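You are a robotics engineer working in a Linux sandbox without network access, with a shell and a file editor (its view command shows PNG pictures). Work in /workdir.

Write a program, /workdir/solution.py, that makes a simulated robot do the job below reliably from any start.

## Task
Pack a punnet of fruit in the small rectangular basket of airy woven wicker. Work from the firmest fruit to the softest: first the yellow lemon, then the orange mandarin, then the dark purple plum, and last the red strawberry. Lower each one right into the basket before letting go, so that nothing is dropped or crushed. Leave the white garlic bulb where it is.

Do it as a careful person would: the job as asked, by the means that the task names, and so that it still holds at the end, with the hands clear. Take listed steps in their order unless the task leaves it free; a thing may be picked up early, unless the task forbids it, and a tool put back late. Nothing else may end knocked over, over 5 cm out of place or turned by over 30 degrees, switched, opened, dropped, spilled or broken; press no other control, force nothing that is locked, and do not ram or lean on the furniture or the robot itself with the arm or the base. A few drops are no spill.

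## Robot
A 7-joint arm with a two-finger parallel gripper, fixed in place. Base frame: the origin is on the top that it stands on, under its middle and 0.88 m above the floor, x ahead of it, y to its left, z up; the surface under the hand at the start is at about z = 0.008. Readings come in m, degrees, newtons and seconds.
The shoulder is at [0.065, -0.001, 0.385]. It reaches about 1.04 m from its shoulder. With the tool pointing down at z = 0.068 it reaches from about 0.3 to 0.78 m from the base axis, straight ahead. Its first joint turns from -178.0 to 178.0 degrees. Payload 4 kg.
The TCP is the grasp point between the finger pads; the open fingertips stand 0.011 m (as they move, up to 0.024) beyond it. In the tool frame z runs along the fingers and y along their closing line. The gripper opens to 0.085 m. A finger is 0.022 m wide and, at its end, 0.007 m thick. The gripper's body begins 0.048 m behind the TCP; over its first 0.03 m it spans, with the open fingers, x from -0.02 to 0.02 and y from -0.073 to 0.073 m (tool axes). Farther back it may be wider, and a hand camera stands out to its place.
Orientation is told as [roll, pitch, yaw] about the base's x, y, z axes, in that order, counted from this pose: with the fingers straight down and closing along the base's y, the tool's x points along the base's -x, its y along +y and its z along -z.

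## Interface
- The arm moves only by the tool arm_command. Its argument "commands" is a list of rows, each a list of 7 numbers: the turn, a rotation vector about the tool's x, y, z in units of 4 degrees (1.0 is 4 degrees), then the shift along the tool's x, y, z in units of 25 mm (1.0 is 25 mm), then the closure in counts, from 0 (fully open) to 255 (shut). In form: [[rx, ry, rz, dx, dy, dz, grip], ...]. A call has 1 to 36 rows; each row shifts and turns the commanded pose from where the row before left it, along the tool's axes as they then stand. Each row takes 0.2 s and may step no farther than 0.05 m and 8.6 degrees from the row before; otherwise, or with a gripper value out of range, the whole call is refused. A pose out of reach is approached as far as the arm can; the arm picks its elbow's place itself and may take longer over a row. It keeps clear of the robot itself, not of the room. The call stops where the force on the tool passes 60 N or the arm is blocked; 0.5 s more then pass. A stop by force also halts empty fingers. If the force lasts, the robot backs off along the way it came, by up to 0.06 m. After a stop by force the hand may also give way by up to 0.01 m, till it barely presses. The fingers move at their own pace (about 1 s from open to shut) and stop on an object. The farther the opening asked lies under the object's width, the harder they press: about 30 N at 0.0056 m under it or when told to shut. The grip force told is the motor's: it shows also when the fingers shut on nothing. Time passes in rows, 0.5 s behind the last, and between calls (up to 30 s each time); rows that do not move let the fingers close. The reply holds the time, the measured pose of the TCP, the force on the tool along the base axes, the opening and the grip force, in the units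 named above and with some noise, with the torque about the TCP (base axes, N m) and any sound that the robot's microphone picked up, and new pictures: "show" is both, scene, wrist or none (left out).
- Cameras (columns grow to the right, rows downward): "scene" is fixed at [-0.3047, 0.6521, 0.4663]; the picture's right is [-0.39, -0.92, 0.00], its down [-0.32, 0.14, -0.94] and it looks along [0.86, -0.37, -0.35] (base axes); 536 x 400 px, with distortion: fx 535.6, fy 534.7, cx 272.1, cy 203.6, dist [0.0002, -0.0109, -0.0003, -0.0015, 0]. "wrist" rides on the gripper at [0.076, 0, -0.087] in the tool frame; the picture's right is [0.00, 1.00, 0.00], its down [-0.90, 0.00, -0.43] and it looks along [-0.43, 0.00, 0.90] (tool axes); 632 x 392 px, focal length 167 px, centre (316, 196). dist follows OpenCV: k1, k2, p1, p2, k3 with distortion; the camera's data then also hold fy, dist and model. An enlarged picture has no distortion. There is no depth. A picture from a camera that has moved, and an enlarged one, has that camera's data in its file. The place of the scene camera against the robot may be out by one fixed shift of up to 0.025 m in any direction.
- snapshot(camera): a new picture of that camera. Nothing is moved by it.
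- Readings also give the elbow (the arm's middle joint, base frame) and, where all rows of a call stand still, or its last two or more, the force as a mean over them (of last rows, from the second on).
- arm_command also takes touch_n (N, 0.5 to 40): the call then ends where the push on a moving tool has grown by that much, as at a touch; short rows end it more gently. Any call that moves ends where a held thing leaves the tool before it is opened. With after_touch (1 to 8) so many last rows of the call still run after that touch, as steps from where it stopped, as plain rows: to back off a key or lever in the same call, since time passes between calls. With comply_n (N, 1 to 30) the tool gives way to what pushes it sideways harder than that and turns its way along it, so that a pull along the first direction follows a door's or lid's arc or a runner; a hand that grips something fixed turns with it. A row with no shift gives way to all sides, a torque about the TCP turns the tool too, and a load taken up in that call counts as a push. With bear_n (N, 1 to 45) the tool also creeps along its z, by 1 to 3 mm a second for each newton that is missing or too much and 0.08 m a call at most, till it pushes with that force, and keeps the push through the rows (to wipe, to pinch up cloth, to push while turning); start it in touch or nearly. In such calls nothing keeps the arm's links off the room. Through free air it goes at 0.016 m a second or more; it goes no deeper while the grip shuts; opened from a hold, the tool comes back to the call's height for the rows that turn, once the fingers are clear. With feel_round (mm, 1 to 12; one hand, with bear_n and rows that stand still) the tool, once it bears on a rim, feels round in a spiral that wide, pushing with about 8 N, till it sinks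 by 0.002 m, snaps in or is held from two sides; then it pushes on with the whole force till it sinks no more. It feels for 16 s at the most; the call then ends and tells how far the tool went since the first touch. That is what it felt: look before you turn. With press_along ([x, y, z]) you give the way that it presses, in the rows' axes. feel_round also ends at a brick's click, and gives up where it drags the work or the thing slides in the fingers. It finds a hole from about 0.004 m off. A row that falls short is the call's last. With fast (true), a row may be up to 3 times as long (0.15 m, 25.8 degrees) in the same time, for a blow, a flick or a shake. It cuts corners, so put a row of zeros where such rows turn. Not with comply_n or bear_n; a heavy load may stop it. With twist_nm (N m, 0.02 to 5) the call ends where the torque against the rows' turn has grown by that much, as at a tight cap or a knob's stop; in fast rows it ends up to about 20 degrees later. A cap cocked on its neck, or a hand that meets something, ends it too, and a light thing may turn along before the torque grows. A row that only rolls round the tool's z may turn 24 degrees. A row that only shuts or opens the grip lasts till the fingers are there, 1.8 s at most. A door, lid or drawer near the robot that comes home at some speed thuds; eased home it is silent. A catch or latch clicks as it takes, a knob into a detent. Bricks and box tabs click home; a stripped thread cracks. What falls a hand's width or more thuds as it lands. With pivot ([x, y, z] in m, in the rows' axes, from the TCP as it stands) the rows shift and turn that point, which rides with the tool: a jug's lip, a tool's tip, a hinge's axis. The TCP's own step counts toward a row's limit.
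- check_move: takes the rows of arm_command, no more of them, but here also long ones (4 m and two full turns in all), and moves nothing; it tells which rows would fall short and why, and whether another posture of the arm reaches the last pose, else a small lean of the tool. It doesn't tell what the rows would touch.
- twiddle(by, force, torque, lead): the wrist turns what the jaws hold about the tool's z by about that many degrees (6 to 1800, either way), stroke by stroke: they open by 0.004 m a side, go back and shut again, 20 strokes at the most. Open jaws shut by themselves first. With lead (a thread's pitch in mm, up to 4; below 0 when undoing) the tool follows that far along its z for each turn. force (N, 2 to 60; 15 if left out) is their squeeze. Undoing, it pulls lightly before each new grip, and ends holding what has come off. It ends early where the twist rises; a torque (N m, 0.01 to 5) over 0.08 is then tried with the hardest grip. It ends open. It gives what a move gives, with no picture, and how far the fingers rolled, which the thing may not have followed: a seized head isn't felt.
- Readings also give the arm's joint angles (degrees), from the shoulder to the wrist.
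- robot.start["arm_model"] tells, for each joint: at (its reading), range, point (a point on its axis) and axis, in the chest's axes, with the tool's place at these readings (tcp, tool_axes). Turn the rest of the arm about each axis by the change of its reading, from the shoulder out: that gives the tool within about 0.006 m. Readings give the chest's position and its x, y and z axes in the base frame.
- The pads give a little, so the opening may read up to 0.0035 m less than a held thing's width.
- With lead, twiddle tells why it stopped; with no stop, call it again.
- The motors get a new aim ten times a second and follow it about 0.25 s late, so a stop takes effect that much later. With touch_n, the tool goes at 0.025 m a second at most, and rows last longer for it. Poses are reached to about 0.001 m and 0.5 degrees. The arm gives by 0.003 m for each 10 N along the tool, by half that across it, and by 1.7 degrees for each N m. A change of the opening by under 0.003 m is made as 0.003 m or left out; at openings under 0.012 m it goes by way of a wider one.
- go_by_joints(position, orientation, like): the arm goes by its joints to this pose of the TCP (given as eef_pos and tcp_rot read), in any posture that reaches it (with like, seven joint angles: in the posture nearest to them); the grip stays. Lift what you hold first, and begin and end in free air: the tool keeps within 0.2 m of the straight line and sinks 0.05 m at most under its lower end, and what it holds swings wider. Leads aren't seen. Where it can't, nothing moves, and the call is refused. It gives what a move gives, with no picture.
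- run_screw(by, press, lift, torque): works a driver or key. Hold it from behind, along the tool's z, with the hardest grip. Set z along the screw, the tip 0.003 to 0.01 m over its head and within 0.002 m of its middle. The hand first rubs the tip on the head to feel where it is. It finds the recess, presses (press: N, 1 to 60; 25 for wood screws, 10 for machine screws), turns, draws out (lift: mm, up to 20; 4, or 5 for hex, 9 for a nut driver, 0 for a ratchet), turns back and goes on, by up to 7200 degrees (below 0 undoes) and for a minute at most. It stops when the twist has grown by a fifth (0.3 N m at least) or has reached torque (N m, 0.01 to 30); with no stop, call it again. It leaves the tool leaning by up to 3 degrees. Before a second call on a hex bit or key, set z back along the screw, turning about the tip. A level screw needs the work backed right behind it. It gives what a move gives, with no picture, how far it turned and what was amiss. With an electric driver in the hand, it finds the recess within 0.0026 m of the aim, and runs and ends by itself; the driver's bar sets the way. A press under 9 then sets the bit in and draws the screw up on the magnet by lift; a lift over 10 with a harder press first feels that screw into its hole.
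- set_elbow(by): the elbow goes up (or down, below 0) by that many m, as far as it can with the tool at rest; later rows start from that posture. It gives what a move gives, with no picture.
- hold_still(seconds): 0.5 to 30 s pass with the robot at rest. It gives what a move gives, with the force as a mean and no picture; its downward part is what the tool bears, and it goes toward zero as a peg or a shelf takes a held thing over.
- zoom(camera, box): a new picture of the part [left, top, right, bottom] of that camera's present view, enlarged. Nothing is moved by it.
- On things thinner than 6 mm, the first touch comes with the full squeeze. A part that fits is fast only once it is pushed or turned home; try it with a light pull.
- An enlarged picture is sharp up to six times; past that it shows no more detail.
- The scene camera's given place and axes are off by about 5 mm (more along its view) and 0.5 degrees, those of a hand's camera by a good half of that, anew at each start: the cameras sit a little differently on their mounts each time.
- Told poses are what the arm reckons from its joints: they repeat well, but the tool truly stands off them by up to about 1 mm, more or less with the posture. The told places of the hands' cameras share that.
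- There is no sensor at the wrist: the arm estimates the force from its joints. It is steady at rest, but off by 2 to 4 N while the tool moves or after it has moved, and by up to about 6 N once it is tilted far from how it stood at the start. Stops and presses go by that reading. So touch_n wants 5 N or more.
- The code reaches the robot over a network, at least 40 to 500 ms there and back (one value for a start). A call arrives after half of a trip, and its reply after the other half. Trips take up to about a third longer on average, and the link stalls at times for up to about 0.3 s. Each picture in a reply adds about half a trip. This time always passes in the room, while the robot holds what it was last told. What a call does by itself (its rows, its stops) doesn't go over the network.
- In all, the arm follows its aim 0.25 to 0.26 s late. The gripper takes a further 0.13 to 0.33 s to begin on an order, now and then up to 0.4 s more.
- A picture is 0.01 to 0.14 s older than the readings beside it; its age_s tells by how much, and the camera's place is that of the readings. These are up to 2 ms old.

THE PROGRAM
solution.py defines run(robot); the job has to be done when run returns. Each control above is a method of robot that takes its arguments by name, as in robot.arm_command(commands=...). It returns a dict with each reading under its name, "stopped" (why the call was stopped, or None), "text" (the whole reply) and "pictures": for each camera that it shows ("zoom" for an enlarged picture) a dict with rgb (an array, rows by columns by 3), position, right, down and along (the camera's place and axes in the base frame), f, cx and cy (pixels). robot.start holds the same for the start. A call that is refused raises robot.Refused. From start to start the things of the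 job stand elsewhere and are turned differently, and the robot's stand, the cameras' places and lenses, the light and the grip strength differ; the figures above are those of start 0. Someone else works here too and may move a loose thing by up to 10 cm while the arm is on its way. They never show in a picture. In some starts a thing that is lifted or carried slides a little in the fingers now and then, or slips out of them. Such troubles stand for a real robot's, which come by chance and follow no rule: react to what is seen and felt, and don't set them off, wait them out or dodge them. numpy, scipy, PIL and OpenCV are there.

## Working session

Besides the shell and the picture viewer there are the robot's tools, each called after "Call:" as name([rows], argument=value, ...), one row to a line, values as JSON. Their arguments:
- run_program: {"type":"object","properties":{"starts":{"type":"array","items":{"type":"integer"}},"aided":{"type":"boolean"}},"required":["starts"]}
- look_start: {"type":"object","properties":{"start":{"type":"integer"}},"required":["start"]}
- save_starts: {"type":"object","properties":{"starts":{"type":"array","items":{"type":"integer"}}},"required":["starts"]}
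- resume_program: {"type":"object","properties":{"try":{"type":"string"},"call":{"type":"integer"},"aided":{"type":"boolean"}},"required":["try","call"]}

Start 0 reads:
time: 0.0
eef_pos: [0.182, 0.5119, 0.292]
tcp_rot: [0.0, 0.0, 0.0]
force: [0.0, 0.0, 0.0]
wrist_torque: [0.0, 0.0, 0.0]
grip_width: 0.0853
grasp_force: 0.1
joint angles: [77.6, 34.7, 1.9, 79.6, -1.2, 65.8, 104.5]
elbow: [0.1171, 0.2331, 0.7311]
chest position: [0.0, 0.0002, 0.3846]
chest axes: [[1.0, -0.0002, 0.0], [0.0002, 1.0, 0.0], [0.0, 0.0, 1.0]]
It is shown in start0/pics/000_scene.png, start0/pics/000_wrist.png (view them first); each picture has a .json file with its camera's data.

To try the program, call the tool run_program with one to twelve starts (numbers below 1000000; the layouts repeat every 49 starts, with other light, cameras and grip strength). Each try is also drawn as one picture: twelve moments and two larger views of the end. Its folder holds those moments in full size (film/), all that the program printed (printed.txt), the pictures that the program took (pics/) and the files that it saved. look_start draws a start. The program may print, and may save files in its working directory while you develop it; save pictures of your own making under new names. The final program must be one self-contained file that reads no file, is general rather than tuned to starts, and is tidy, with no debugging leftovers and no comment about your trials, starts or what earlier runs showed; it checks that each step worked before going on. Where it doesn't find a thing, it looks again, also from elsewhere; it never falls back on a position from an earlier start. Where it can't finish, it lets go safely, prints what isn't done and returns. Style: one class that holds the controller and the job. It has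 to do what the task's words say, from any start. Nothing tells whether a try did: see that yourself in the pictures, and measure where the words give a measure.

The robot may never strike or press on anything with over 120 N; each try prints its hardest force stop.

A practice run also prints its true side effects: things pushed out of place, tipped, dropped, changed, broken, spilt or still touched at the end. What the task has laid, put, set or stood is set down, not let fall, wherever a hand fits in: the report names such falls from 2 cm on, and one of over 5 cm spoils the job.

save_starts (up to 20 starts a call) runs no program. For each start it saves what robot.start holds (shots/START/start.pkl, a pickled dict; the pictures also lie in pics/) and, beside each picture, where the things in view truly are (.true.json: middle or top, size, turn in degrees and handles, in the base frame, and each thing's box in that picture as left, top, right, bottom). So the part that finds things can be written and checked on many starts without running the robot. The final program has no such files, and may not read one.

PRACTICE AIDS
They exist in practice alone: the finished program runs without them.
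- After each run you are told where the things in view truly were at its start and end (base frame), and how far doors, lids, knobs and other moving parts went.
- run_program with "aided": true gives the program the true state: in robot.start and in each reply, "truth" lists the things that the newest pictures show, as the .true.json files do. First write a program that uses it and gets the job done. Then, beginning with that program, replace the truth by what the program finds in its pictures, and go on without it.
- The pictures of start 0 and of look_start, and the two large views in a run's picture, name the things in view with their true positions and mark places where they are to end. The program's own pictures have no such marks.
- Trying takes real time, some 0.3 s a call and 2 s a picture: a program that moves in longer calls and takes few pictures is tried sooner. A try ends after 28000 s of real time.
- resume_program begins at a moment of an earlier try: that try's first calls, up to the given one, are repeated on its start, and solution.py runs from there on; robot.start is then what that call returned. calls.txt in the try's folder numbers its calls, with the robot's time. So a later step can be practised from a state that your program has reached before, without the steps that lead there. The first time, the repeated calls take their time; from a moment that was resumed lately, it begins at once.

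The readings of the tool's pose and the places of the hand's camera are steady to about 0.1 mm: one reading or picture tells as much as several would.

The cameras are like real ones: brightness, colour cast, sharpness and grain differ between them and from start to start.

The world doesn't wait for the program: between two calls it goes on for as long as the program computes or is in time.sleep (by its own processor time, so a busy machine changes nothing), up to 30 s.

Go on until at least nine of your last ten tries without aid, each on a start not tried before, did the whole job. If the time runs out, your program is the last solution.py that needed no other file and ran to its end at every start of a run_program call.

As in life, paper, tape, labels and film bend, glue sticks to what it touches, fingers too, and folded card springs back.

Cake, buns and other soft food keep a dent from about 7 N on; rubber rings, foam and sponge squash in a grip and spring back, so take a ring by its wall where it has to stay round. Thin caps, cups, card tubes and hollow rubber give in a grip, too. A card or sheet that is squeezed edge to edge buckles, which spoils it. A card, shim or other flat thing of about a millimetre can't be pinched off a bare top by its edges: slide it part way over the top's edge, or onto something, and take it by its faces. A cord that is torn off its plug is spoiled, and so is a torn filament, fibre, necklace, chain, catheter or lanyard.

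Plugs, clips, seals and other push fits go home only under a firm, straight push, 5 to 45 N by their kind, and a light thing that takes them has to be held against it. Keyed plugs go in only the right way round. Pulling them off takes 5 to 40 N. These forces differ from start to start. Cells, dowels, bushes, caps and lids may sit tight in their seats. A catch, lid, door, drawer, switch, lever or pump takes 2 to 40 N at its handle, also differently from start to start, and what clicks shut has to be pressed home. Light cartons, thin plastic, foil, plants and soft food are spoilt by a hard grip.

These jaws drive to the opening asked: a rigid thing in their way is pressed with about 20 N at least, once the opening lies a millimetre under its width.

```bash
cd /workdir; ls -laR . | head -50; cat start0/pics/*.json; nproc; free -g; python3 -V; pip list 2>/dev/null
```

```text
.:
total 16
drwxr-xr-x  4 agent agent 4096 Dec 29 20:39 .
drwxr-xr-x 22 root  root  4096 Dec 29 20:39 ..
drwxr-xr-x  2 agent agent 4096 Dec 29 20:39 pics
drwxr-xr-x  3 agent agent 4096 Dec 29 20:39 start0

./pics:
total 8
drwxr-xr-x 2 agent agent 4096 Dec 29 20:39 .
drwxr-xr-x 4 agent agent 4096 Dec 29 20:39 ..

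./start0:
total 12
drwxr-xr-x 3 agent agent 4096 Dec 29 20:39 .
drwxr-xr-x 4 agent agent 4096 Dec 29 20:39 ..
drwxr-xr-x 2 agent agent 4096 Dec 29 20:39 pics

./start0/pics:
total 648
drwxr-xr-x 2 agent agent   4096 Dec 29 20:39 .
drwxr-xr-x 3 agent agent   4096 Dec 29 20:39 ..
-rw-r--r-- 1 agent agent    279 Jan  1  1970 000_scene.json
-rw-r--r-- 1 agent agent 343606 Jan  1  1970 000_scene.png
-rw-r--r-- 1 agent agent    193 Jan  1  1970 000_wrist.json
-rw-r--r-- 1 agent agent 301217 Jan  1  1970 000_wrist.png
{"position": [-0.3047, 0.6521, 0.4663], "right": [-0.3939, -0.9192, 0.0], "down": [-0.3211, 0.1376, -0.937], "along": [0.8612, -0.3691, -0.3494], "f": 535.6, "cx": 272.1, "cy": 203.6, "fy": 534.7, "dist": [0.0002, -0.0109, -0.0003, -0.0015, 0], "model": "radial", "age_s": 0.042}{"position": [0.1059, 0.5119, 0.3799], "right": [-0.0013, 1.0, -0.0], "down": [0.9022, 0.0011, 0.4313], "along": [0.4313, 0.0006, -0.9022], "f": 167.1, "cx": 316.0, "cy": 196.0, "age_s": 0.018}2
               total        used        free      shared  buff/cache   available
Mem:               3           0           3           0           0           3
Swap:              0           0           0
Python 3.13.15
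```

View /workdir/start0/pics/000_scene.png

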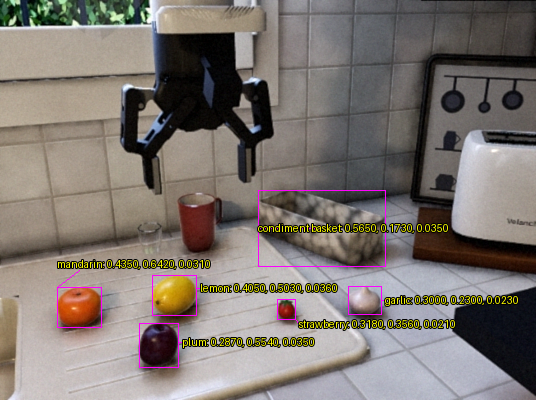

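View /workdir/start0/pics/000_wrist.png

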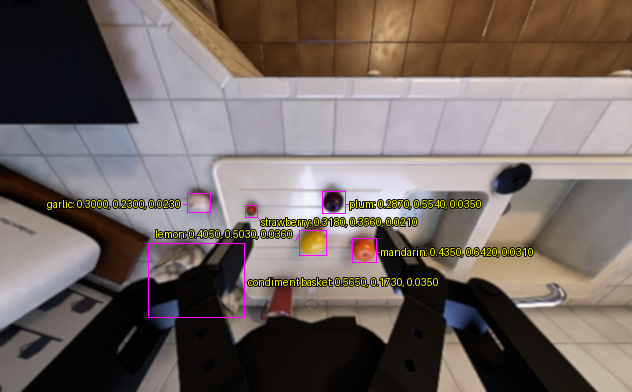

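Call:
save_starts(starts=[0,1,2,3,4,5,6,7,8,9,10,11,12,13,14,15,16,17,18,19])

```text
shots/0: start.pkl, pics/000_scene.true.json, pics/000_wrist.true.json
shots/1: start.pkl, pics/000_scene.true.json, pics/000_wrist.true.json
shots/2: start.pkl, pics/000_scene.true.json, pics/000_wrist.true.json
shots/3: start.pkl, pics/000_scene.true.json, pics/000_wrist.true.json
shots/4: start.pkl, pics/000_scene.true.json, pics/000_wrist.true.json
shots/5: start.pkl, pics/000_scene.true.json, pics/000_wrist.true.json
shots/6: start.pkl, pics/000_scene.true.json, pics/000_wrist.true.json
shots/7: start.pkl, pics/000_scene.true.json, pics/000_wrist.true.json
shots/8: start.pkl, pics/000_scene.true.json, pics/000_wrist.true.json
shots/9: start.pkl, pics/000_scene.true.json, pics/000_wrist.true.json
shots/10: start.pkl, pics/000_scene.true.json, pics/000_wrist.true.json
shots/11: start.pkl, pics/000_scene.true.json, pics/000_wrist.true.json
shots/12: start.pkl, pics/000_scene.true.json, pics/000_wrist.true.json
shots/13: start.pkl, pics/000_scene.true.json, pics/000_wrist.true.json
shots/14: start.pkl, pics/000_scene.true.json, pics/000_wrist.true.json
shots/15: start.pkl, pics/000_scene.true.json, pics/000_wrist.true.json
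shots/16: start.pkl, pics/000_scene.true.json, pics/000_wrist.true.json
shots/17: start.pkl, pics/000_scene.true.json, pics/000_wrist.true.json
shots/18: start.pkl, pics/000_scene.true.json, pics/000_wrist.true.json
shots/19: start.pkl, pics/000_scene.true.json, pics/000_wrist.true.json
```

```bash
cd /workdir; ls -R shots | head -30; python3 -c "
import numpy, scipy, cv2, PIL; print(numpy.__version__, scipy.__version__, cv2.__version__, PIL.__version__)"; python3 -c "import matplotlib" ; python3 -c "import sklearn"; python3 -c "import torch"; which gcc g++ cc
```

```text
shots:
0
1
10
11
12
13
14
15
16
17
18
19
2
3
4
5
6
7
8
9

shots/0:
pics
start.pkl

shots/0/pics:
000_scene.json
000_scene.png
000_scene.true.json
2.3.5 1.16.1 4.12.0 12.3.0Traceback (most recent call last):
  File "<string>", line 1, in <module>
    import matplotlib
ModuleNotFoundError: No module named 'matplotlib'
Traceback (most recent call last):
  File "<string>", line 1, in <module>
    import sklearn
ModuleNotFoundError: No module named 'sklearn'
Traceback (most recent call last):
  File "<string>", line 1, in <module>
    import torch
ModuleNotFoundError: No module named 'torch'
which: no gcc in (/usr/local/sbin:/usr/local/bin:/usr/sbin:/usr/bin:/sbin:/bin)
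which: no g++ in (/usr/local/sbin:/usr/local/bin:/usr/sbin:/usr/bin:/sbin:/bin)
which: no cc in (/usr/local/sbin:/usr/local/bin:/usr/sbin:/usr/bin:/sbin:/bin)
```

```bash
cd /workdir; cat shots/0/pics/000_scene.true.json; echo; cat shots/0/pics/000_wrist.true.json; echo; python3 -c "
import pickle
s=pickle.load(open('shots/0/start.pkl','rb'))
for k,v in s.items():
    if k=='pictures':
        for c,p in v.items(): print(c,{a:(b if a!='rgb' else b.shape) for a,b in p.items()})
    else: print(k,v)
"
python3 -c "
from PIL import Image
for name,rng in (('a',range(0,12)),('b',range(12,20))):
    im=Image.new('RGB',(536*3,400*((len(rng)+2)//3)))
    for j,i in enumerate(rng):
        im.paste(Image.open(f'shots/{i}/pics/000_scene.png'),(536*(j%3),400*(j//3)))
    im.save(f'/tmp/sc_{name}.png')
"
```

```text
{"time_s": 0.0, "things": [{"name": "lemon", "centre": [0.405, 0.503, 0.036], "size": [0.085, 0.058, 0.056], "yaw": 131.0, "tilt": 0, "foot_top_z": [0.008, 0.064], "box": [152, 275, 196, 315]}, {"name": "condiment basket", "centre": [0.565, 0.173, 0.035], "size": [0.25, 0.11, 0.07], "yaw": -157.0, "tilt": 0, "foot_top_z": [0.0, 0.07], "box": [258, 190, 385, 266]}, {"name": "mandarin", "centre": [0.435, 0.642, 0.031], "size": [0.062, 0.062, 0.046], "yaw": 16.0, "tilt": 0, "foot_top_z": [0.008, 0.054], "box": [57, 287, 101, 327]}, {"name": "plum", "centre": [0.287, 0.554, 0.035], "size": [0.051, 0.048, 0.053], "yaw": 84.0, "tilt": 0, "foot_top_z": [0.008, 0.061], "box": [139, 323, 178, 367]}, {"name": "strawberry", "centre": [0.318, 0.356, 0.021], "size": [0.029, 0.026, 0.027], "yaw": 24.0, "tilt": 0, "foot_top_z": [0.008, 0.035], "box": [277, 299, 295, 319]}, {"name": "garlic", "centre": [0.3, 0.23, 0.023], "size": [0.05, 0.048, 0.045], "yaw": -90.0, "tilt": 0, "foot_top_z":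 [0.0, 0.045], "box": [348, 286, 381, 314]}]}
{"time_s": 0.0, "things": [{"name": "lemon", "centre": [0.405, 0.503, 0.036], "size": [0.085, 0.058, 0.056], "yaw": 131.0, "tilt": 0, "foot_top_z": [0.008, 0.064], "box": [299, 230, 326, 255]}, {"name": "condiment basket", "centre": [0.565, 0.173, 0.035], "size": [0.25, 0.11, 0.07], "yaw": -157.0, "tilt": 0, "foot_top_z": [0.0, 0.07], "box": [148, 243, 244, 317]}, {"name": "mandarin", "centre": [0.435, 0.642, 0.031], "size": [0.062, 0.062, 0.046], "yaw": 16.0, "tilt": 0, "foot_top_z": [0.008, 0.054], "box": [352, 238, 376, 262]}, {"name": "plum", "centre": [0.287, 0.554, 0.035], "size": [0.051, 0.048, 0.053], "yaw": 84.0, "tilt": 0, "foot_top_z": [0.008, 0.061], "box": [322, 191, 345, 213]}, {"name": "strawberry", "centre": [0.318, 0.356, 0.021], "size": [0.029, 0.026, 0.027], "yaw": 24.0, "tilt": 0, "foot_top_z": [0.008, 0.035], "box": [245, 205, 257, 217]}, {"name": "garlic", "centre": [0.3, 0.23, 0.023], "size": [0.05, 0.048, 0.045], "yaw": -90.0, "tilt": 0, "foot_top_z": [0.0, 0.045], "box": [187, 193, 210, 212]}]}
stopped None
text time: 0.0
eef_pos: [0.182, 0.5119, 0.292]
tcp_rot: [0.0, 0.0, 0.0]
force: [0.0, 0.0, 0.0]
wrist_torque: [0.0, 0.0, 0.0]
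grip_width: 0.0853
grasp_force: 0.1
joint angles: [77.6, 34.7, 1.9, 79.6, -1.2, 65.8, 104.5]
elbow: [0.1171, 0.2331, 0.7311]
chest position: [0.0, 0.0002, 0.3846]
chest axes: [[1.0, -0.0002, 0.0], [0.0002, 1.0, 0.0], [0.0, 0.0, 1.0]]
time 0.0
eef_pos [0.182, 0.5119, 0.292]
tcp_rot [0.0, 0.0, 0.0]
force [0.0, 0.0, 0.0]
wrist_torque [0.0, 0.0, 0.0]
grip_width 0.0853
grasp_force 0.1
joint angles [77.6, 34.7, 1.9, 79.6, -1.2, 65.8, 104.5]
elbow [0.1171, 0.2331, 0.7311]
chest position [0.0, 0.0002, 0.3846]
chest axes [[1.0, -0.0002, 0.0], [0.0002, 1.0, 0.0], [0.0, 0.0, 1.0]]
scene {'position': array([-0.3047,  0.6521,  0.4663]), 'right': array([-0.3939, -0.9192,  0.    ]), 'down': array([-0.3211,  0.1376, -0.937 ]), 'along': array([ 0.8612, -0.3691, -0.3494]), 'f': 535.6, 'cx': 272.1, 'cy': 203.6, 'fy': 534.7, 'dist': array([ 0.0002, -0.0109, -0.0003, -0.0015,  0.    ]), 'model': 'radial', 'age_s': 0.042, 'rgb': (400, 536, 3)}
wrist {'position': array([0.1059, 0.5119, 0.3799]), 'right': array([-0.0013,  1.    , -0.    ]), 'down': array([0.9022, 0.0011, 0.4313]), 'along': array([ 4.313e-01,  6.000e-04, -9.022e-01]), 'f': 167.1, 'cx': 316.0, 'cy': 196.0, 'age_s': 0.018, 'rgb': (392, 632, 3)}
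arm_model {'at': [77.6, 34.68, 1.91, 79.57, -1.19, 65.77, 104.45], 'range': [[-175.0, 175.0], [-126.0, 126.0], [-175.0, 175.0], [2.0, 145.0], [-175.0, 175.0], [-117.0, 117.0], [-175.0, 175.0]], 'point': [[0.06, 0.0, -0.1283], [0.0652, -0.0012, 0.0], [0.0972, 0.1144, 0.173], [0.1167, 0.2328, 0.3459], [0.158, 0.4184, 0.2603], [0.182, 0.512, 0.2168], [0.1818, 0.512, 0.0493]], 'axis': [[0.0, 0.0, 1.0], [-0.9767, 0.2148, 0.0], [-0.1222, -0.5557, -0.8223], [-0.9702, 0.2415, -0.019], [-0.2278, -0.883, 0.4104], [-0.9683, 0.2498, 0.0], [0.0, 0.0001, 1.0]], 'slides': [False, False, False, False, False, False, False], 'tcp': [0.1818, 0.512, -0.0927], 'tool_axes': [[-1.0, 0.0002, 0.0], [0.0002, 1.0, -0.0001], [0.0, -0.0001, -1.0]]}
```

View /tmp/sc_a.png

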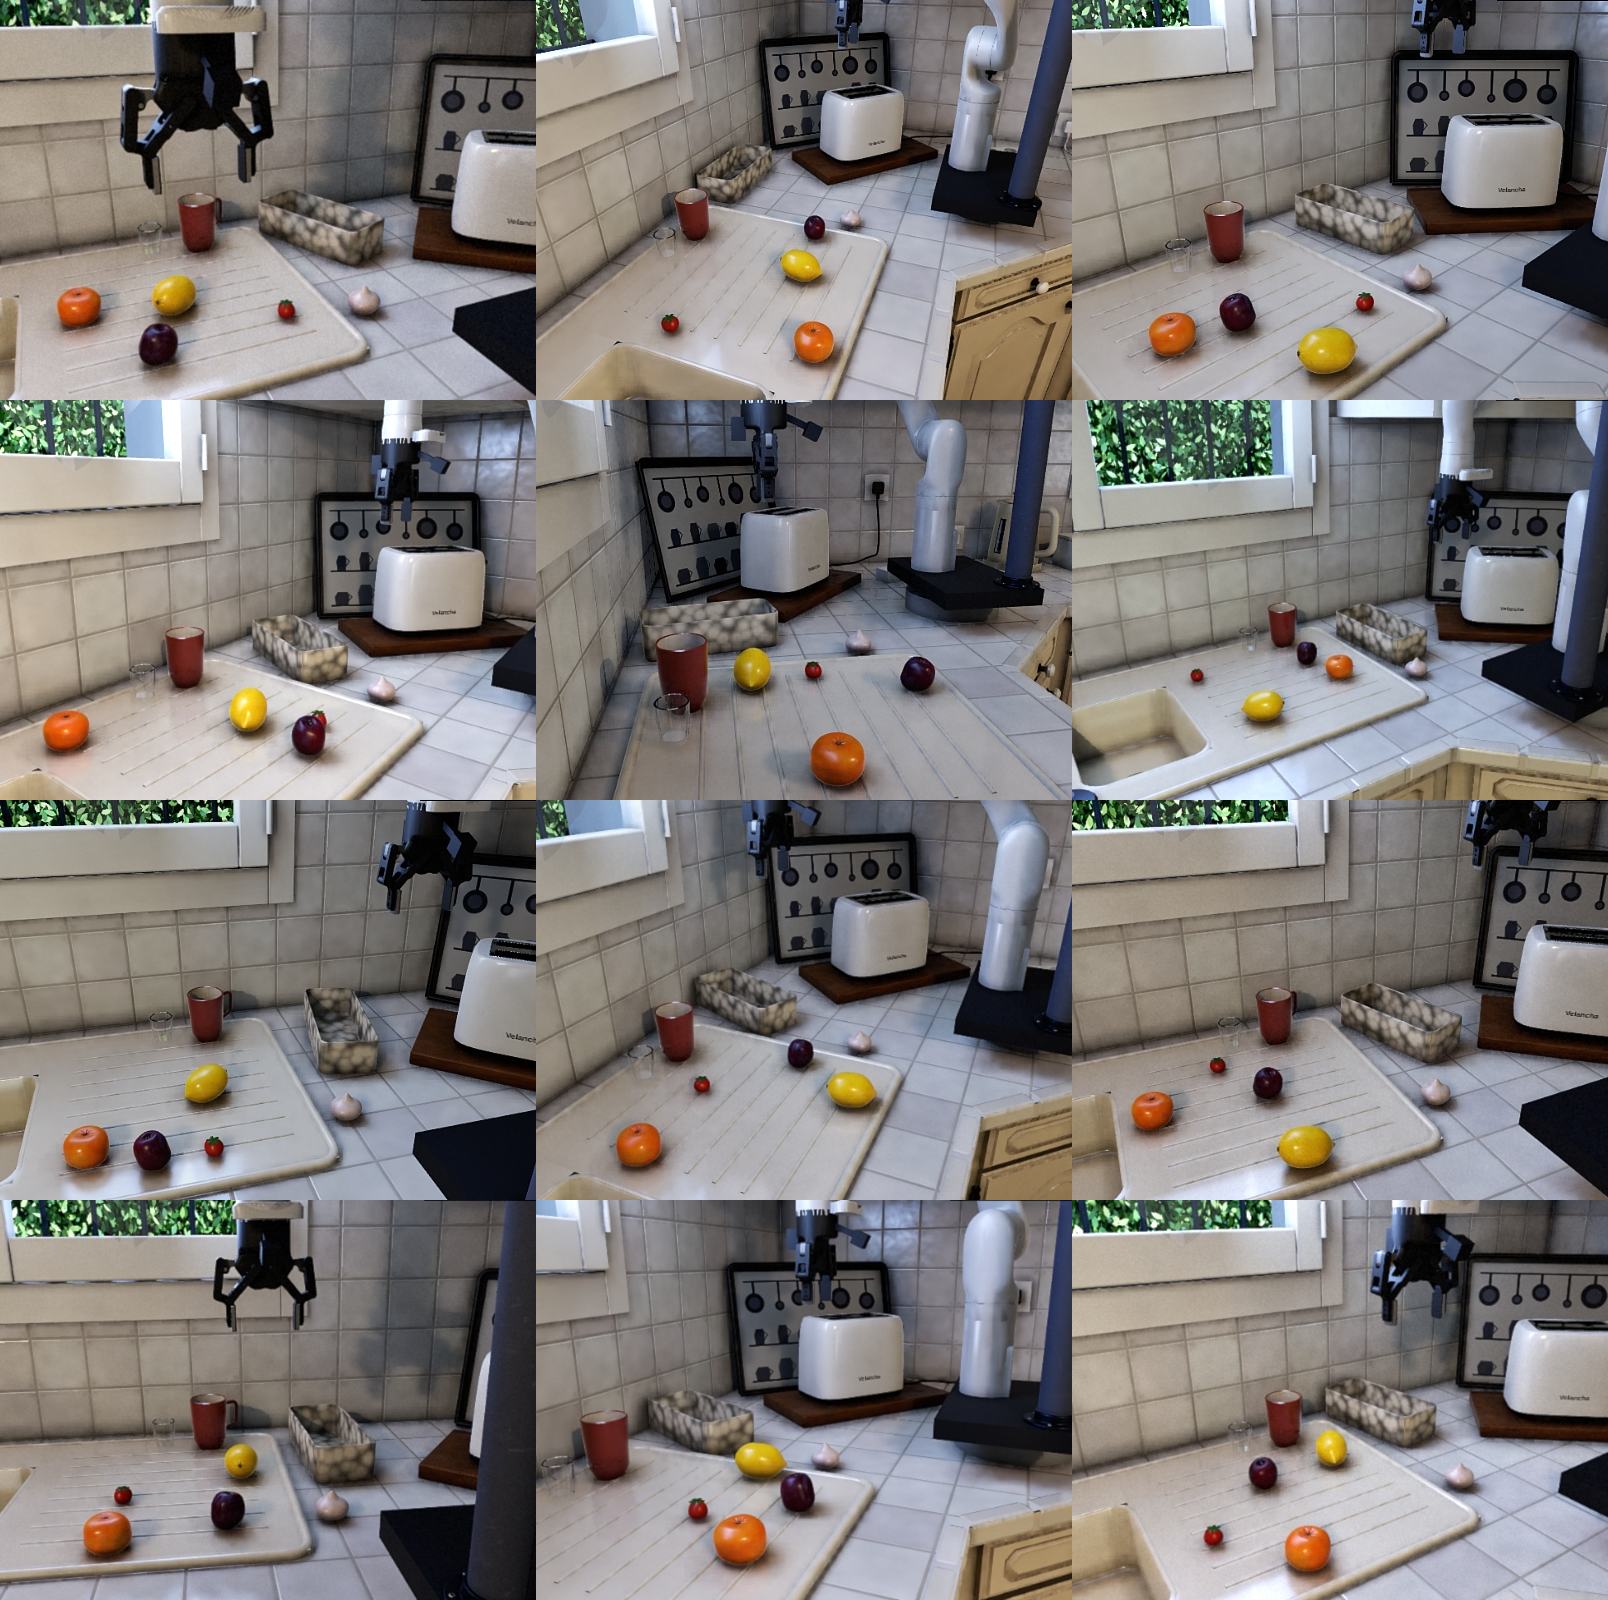

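```bash
cd /workdir; python3 -c "
import json,pickle
for i in range(20):
    s=pickle.load(open(f'shots/{i}/start.pkl','rb'))
    T={}
    for c in ('scene','wrist'):
        for t in json.load(open(f'shots/{i}/pics/000_{c}.true.json'))['things']: T[t['name']]=t
    print(i,'eef',s['eef_pos'],s['tcp_rot'],s['joint angles'],'chest',s['chest position'],'cam',s['pictures']['scene']['position'],s['pictures']['scene']['f'],s['pictures']['scene']['rgb'].shape,s['pictures']['wrist']['f'],s['pictures']['wrist']['rgb'].shape)
    for n,t in sorted(T.items()): print('    ',n,t['centre'],t['size'],t['yaw'],t['tilt'],t['foot_top_z'])
"
python3 -c "
from PIL import Image
for name,rng in (('a',range(0,12)),):
    im=Image.new('RGB',(632*3,392*((len(rng)+2)//3)))
    for j,i in enumerate(rng):
        im.paste(Image.open(f'shots/{i}/pics/000_wrist.png'),(632*(j%3),392*(j//3)))
    im.save(f'/tmp/wr_{name}.png')
"
```

```text
0 eef [0.182, 0.5119, 0.292] [0.0, 0.0, 0.0] [77.6, 34.7, 1.9, 79.6, -1.2, 65.8, 104.5] chest [0.0, 0.0002, 0.3846] cam [-0.3047  0.6521  0.4663] 535.6 (400, 536, 3) 167.1 (392, 632, 3)
     condiment basket [0.565, 0.173, 0.035] [0.25, 0.11, 0.07] -157.0 0 [0.0, 0.07]
     garlic [0.3, 0.23, 0.023] [0.05, 0.048, 0.045] -90.0 0 [0.0, 0.045]
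     lemon [0.405, 0.503, 0.036] [0.085, 0.058, 0.056] 131.0 0 [0.008, 0.064]
     mandarin [0.435, 0.642, 0.031] [0.062, 0.062, 0.046] 16.0 0 [0.008, 0.054]
     plum [0.287, 0.554, 0.035] [0.051, 0.048, 0.053] 84.0 0 [0.008, 0.061]
     strawberry [0.318, 0.356, 0.021] [0.029, 0.026, 0.027] 24.0 0 [0.008, 0.035]
1 eef [0.3739, 0.0464, 0.39] [0.0, -0.1, 0.0] [-106.0, -30.7, -78.5, 105.4, -30.4, 82.4, -146.3] chest [0.0, 0.0, 0.3848] cam [0.0841 1.1012 0.5549] 437.9 (400, 536, 3) 167.1 (392, 632, 3)
     condiment basket [0.662, 0.12, 0.035] [0.25, 0.11, 0.07] -90.0 0 [0.0, 0.07]
     garlic [0.3, 0.23, 0.023] [0.05, 0.048, 0.045] -90.0 0 [0.0, 0.045]
     lemon [0.331, 0.469, 0.036] [0.085, 0.058, 0.056] 3.0 0 [0.008, 0.064]
     mandarin [0.244, 0.639, 0.031] [0.062, 0.062, 0.046] 114.0 0 [0.008, 0.054]
     plum [0.356, 0.326, 0.035] [0.051, 0.048, 0.053] -63.0 0 [0.008, 0.061]
     strawberry [0.484, 0.678, 0.021] [0.029, 0.026, 0.027] 30.0 0 [0.008, 0.035]
     toaster [0.379, -0.163, 0.125] [0.16, 0.24, 0.19] -40.0 0 [0.03, 0.22]
     toaster board [0.365, -0.18, 0.015] [0.42, 0.22, 0.03] -130.0 0 [0.0, 0.03]Traceback (most recent call last):
  File "<string>", line 9, in <module>
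    for n,t in sorted(T.items()): print('    ',n,t['centre'],t['size'],t['yaw'],t['tilt'],t['foot_top_z'])
                                                             ~^^^^^^^^
KeyError: 'size'
```

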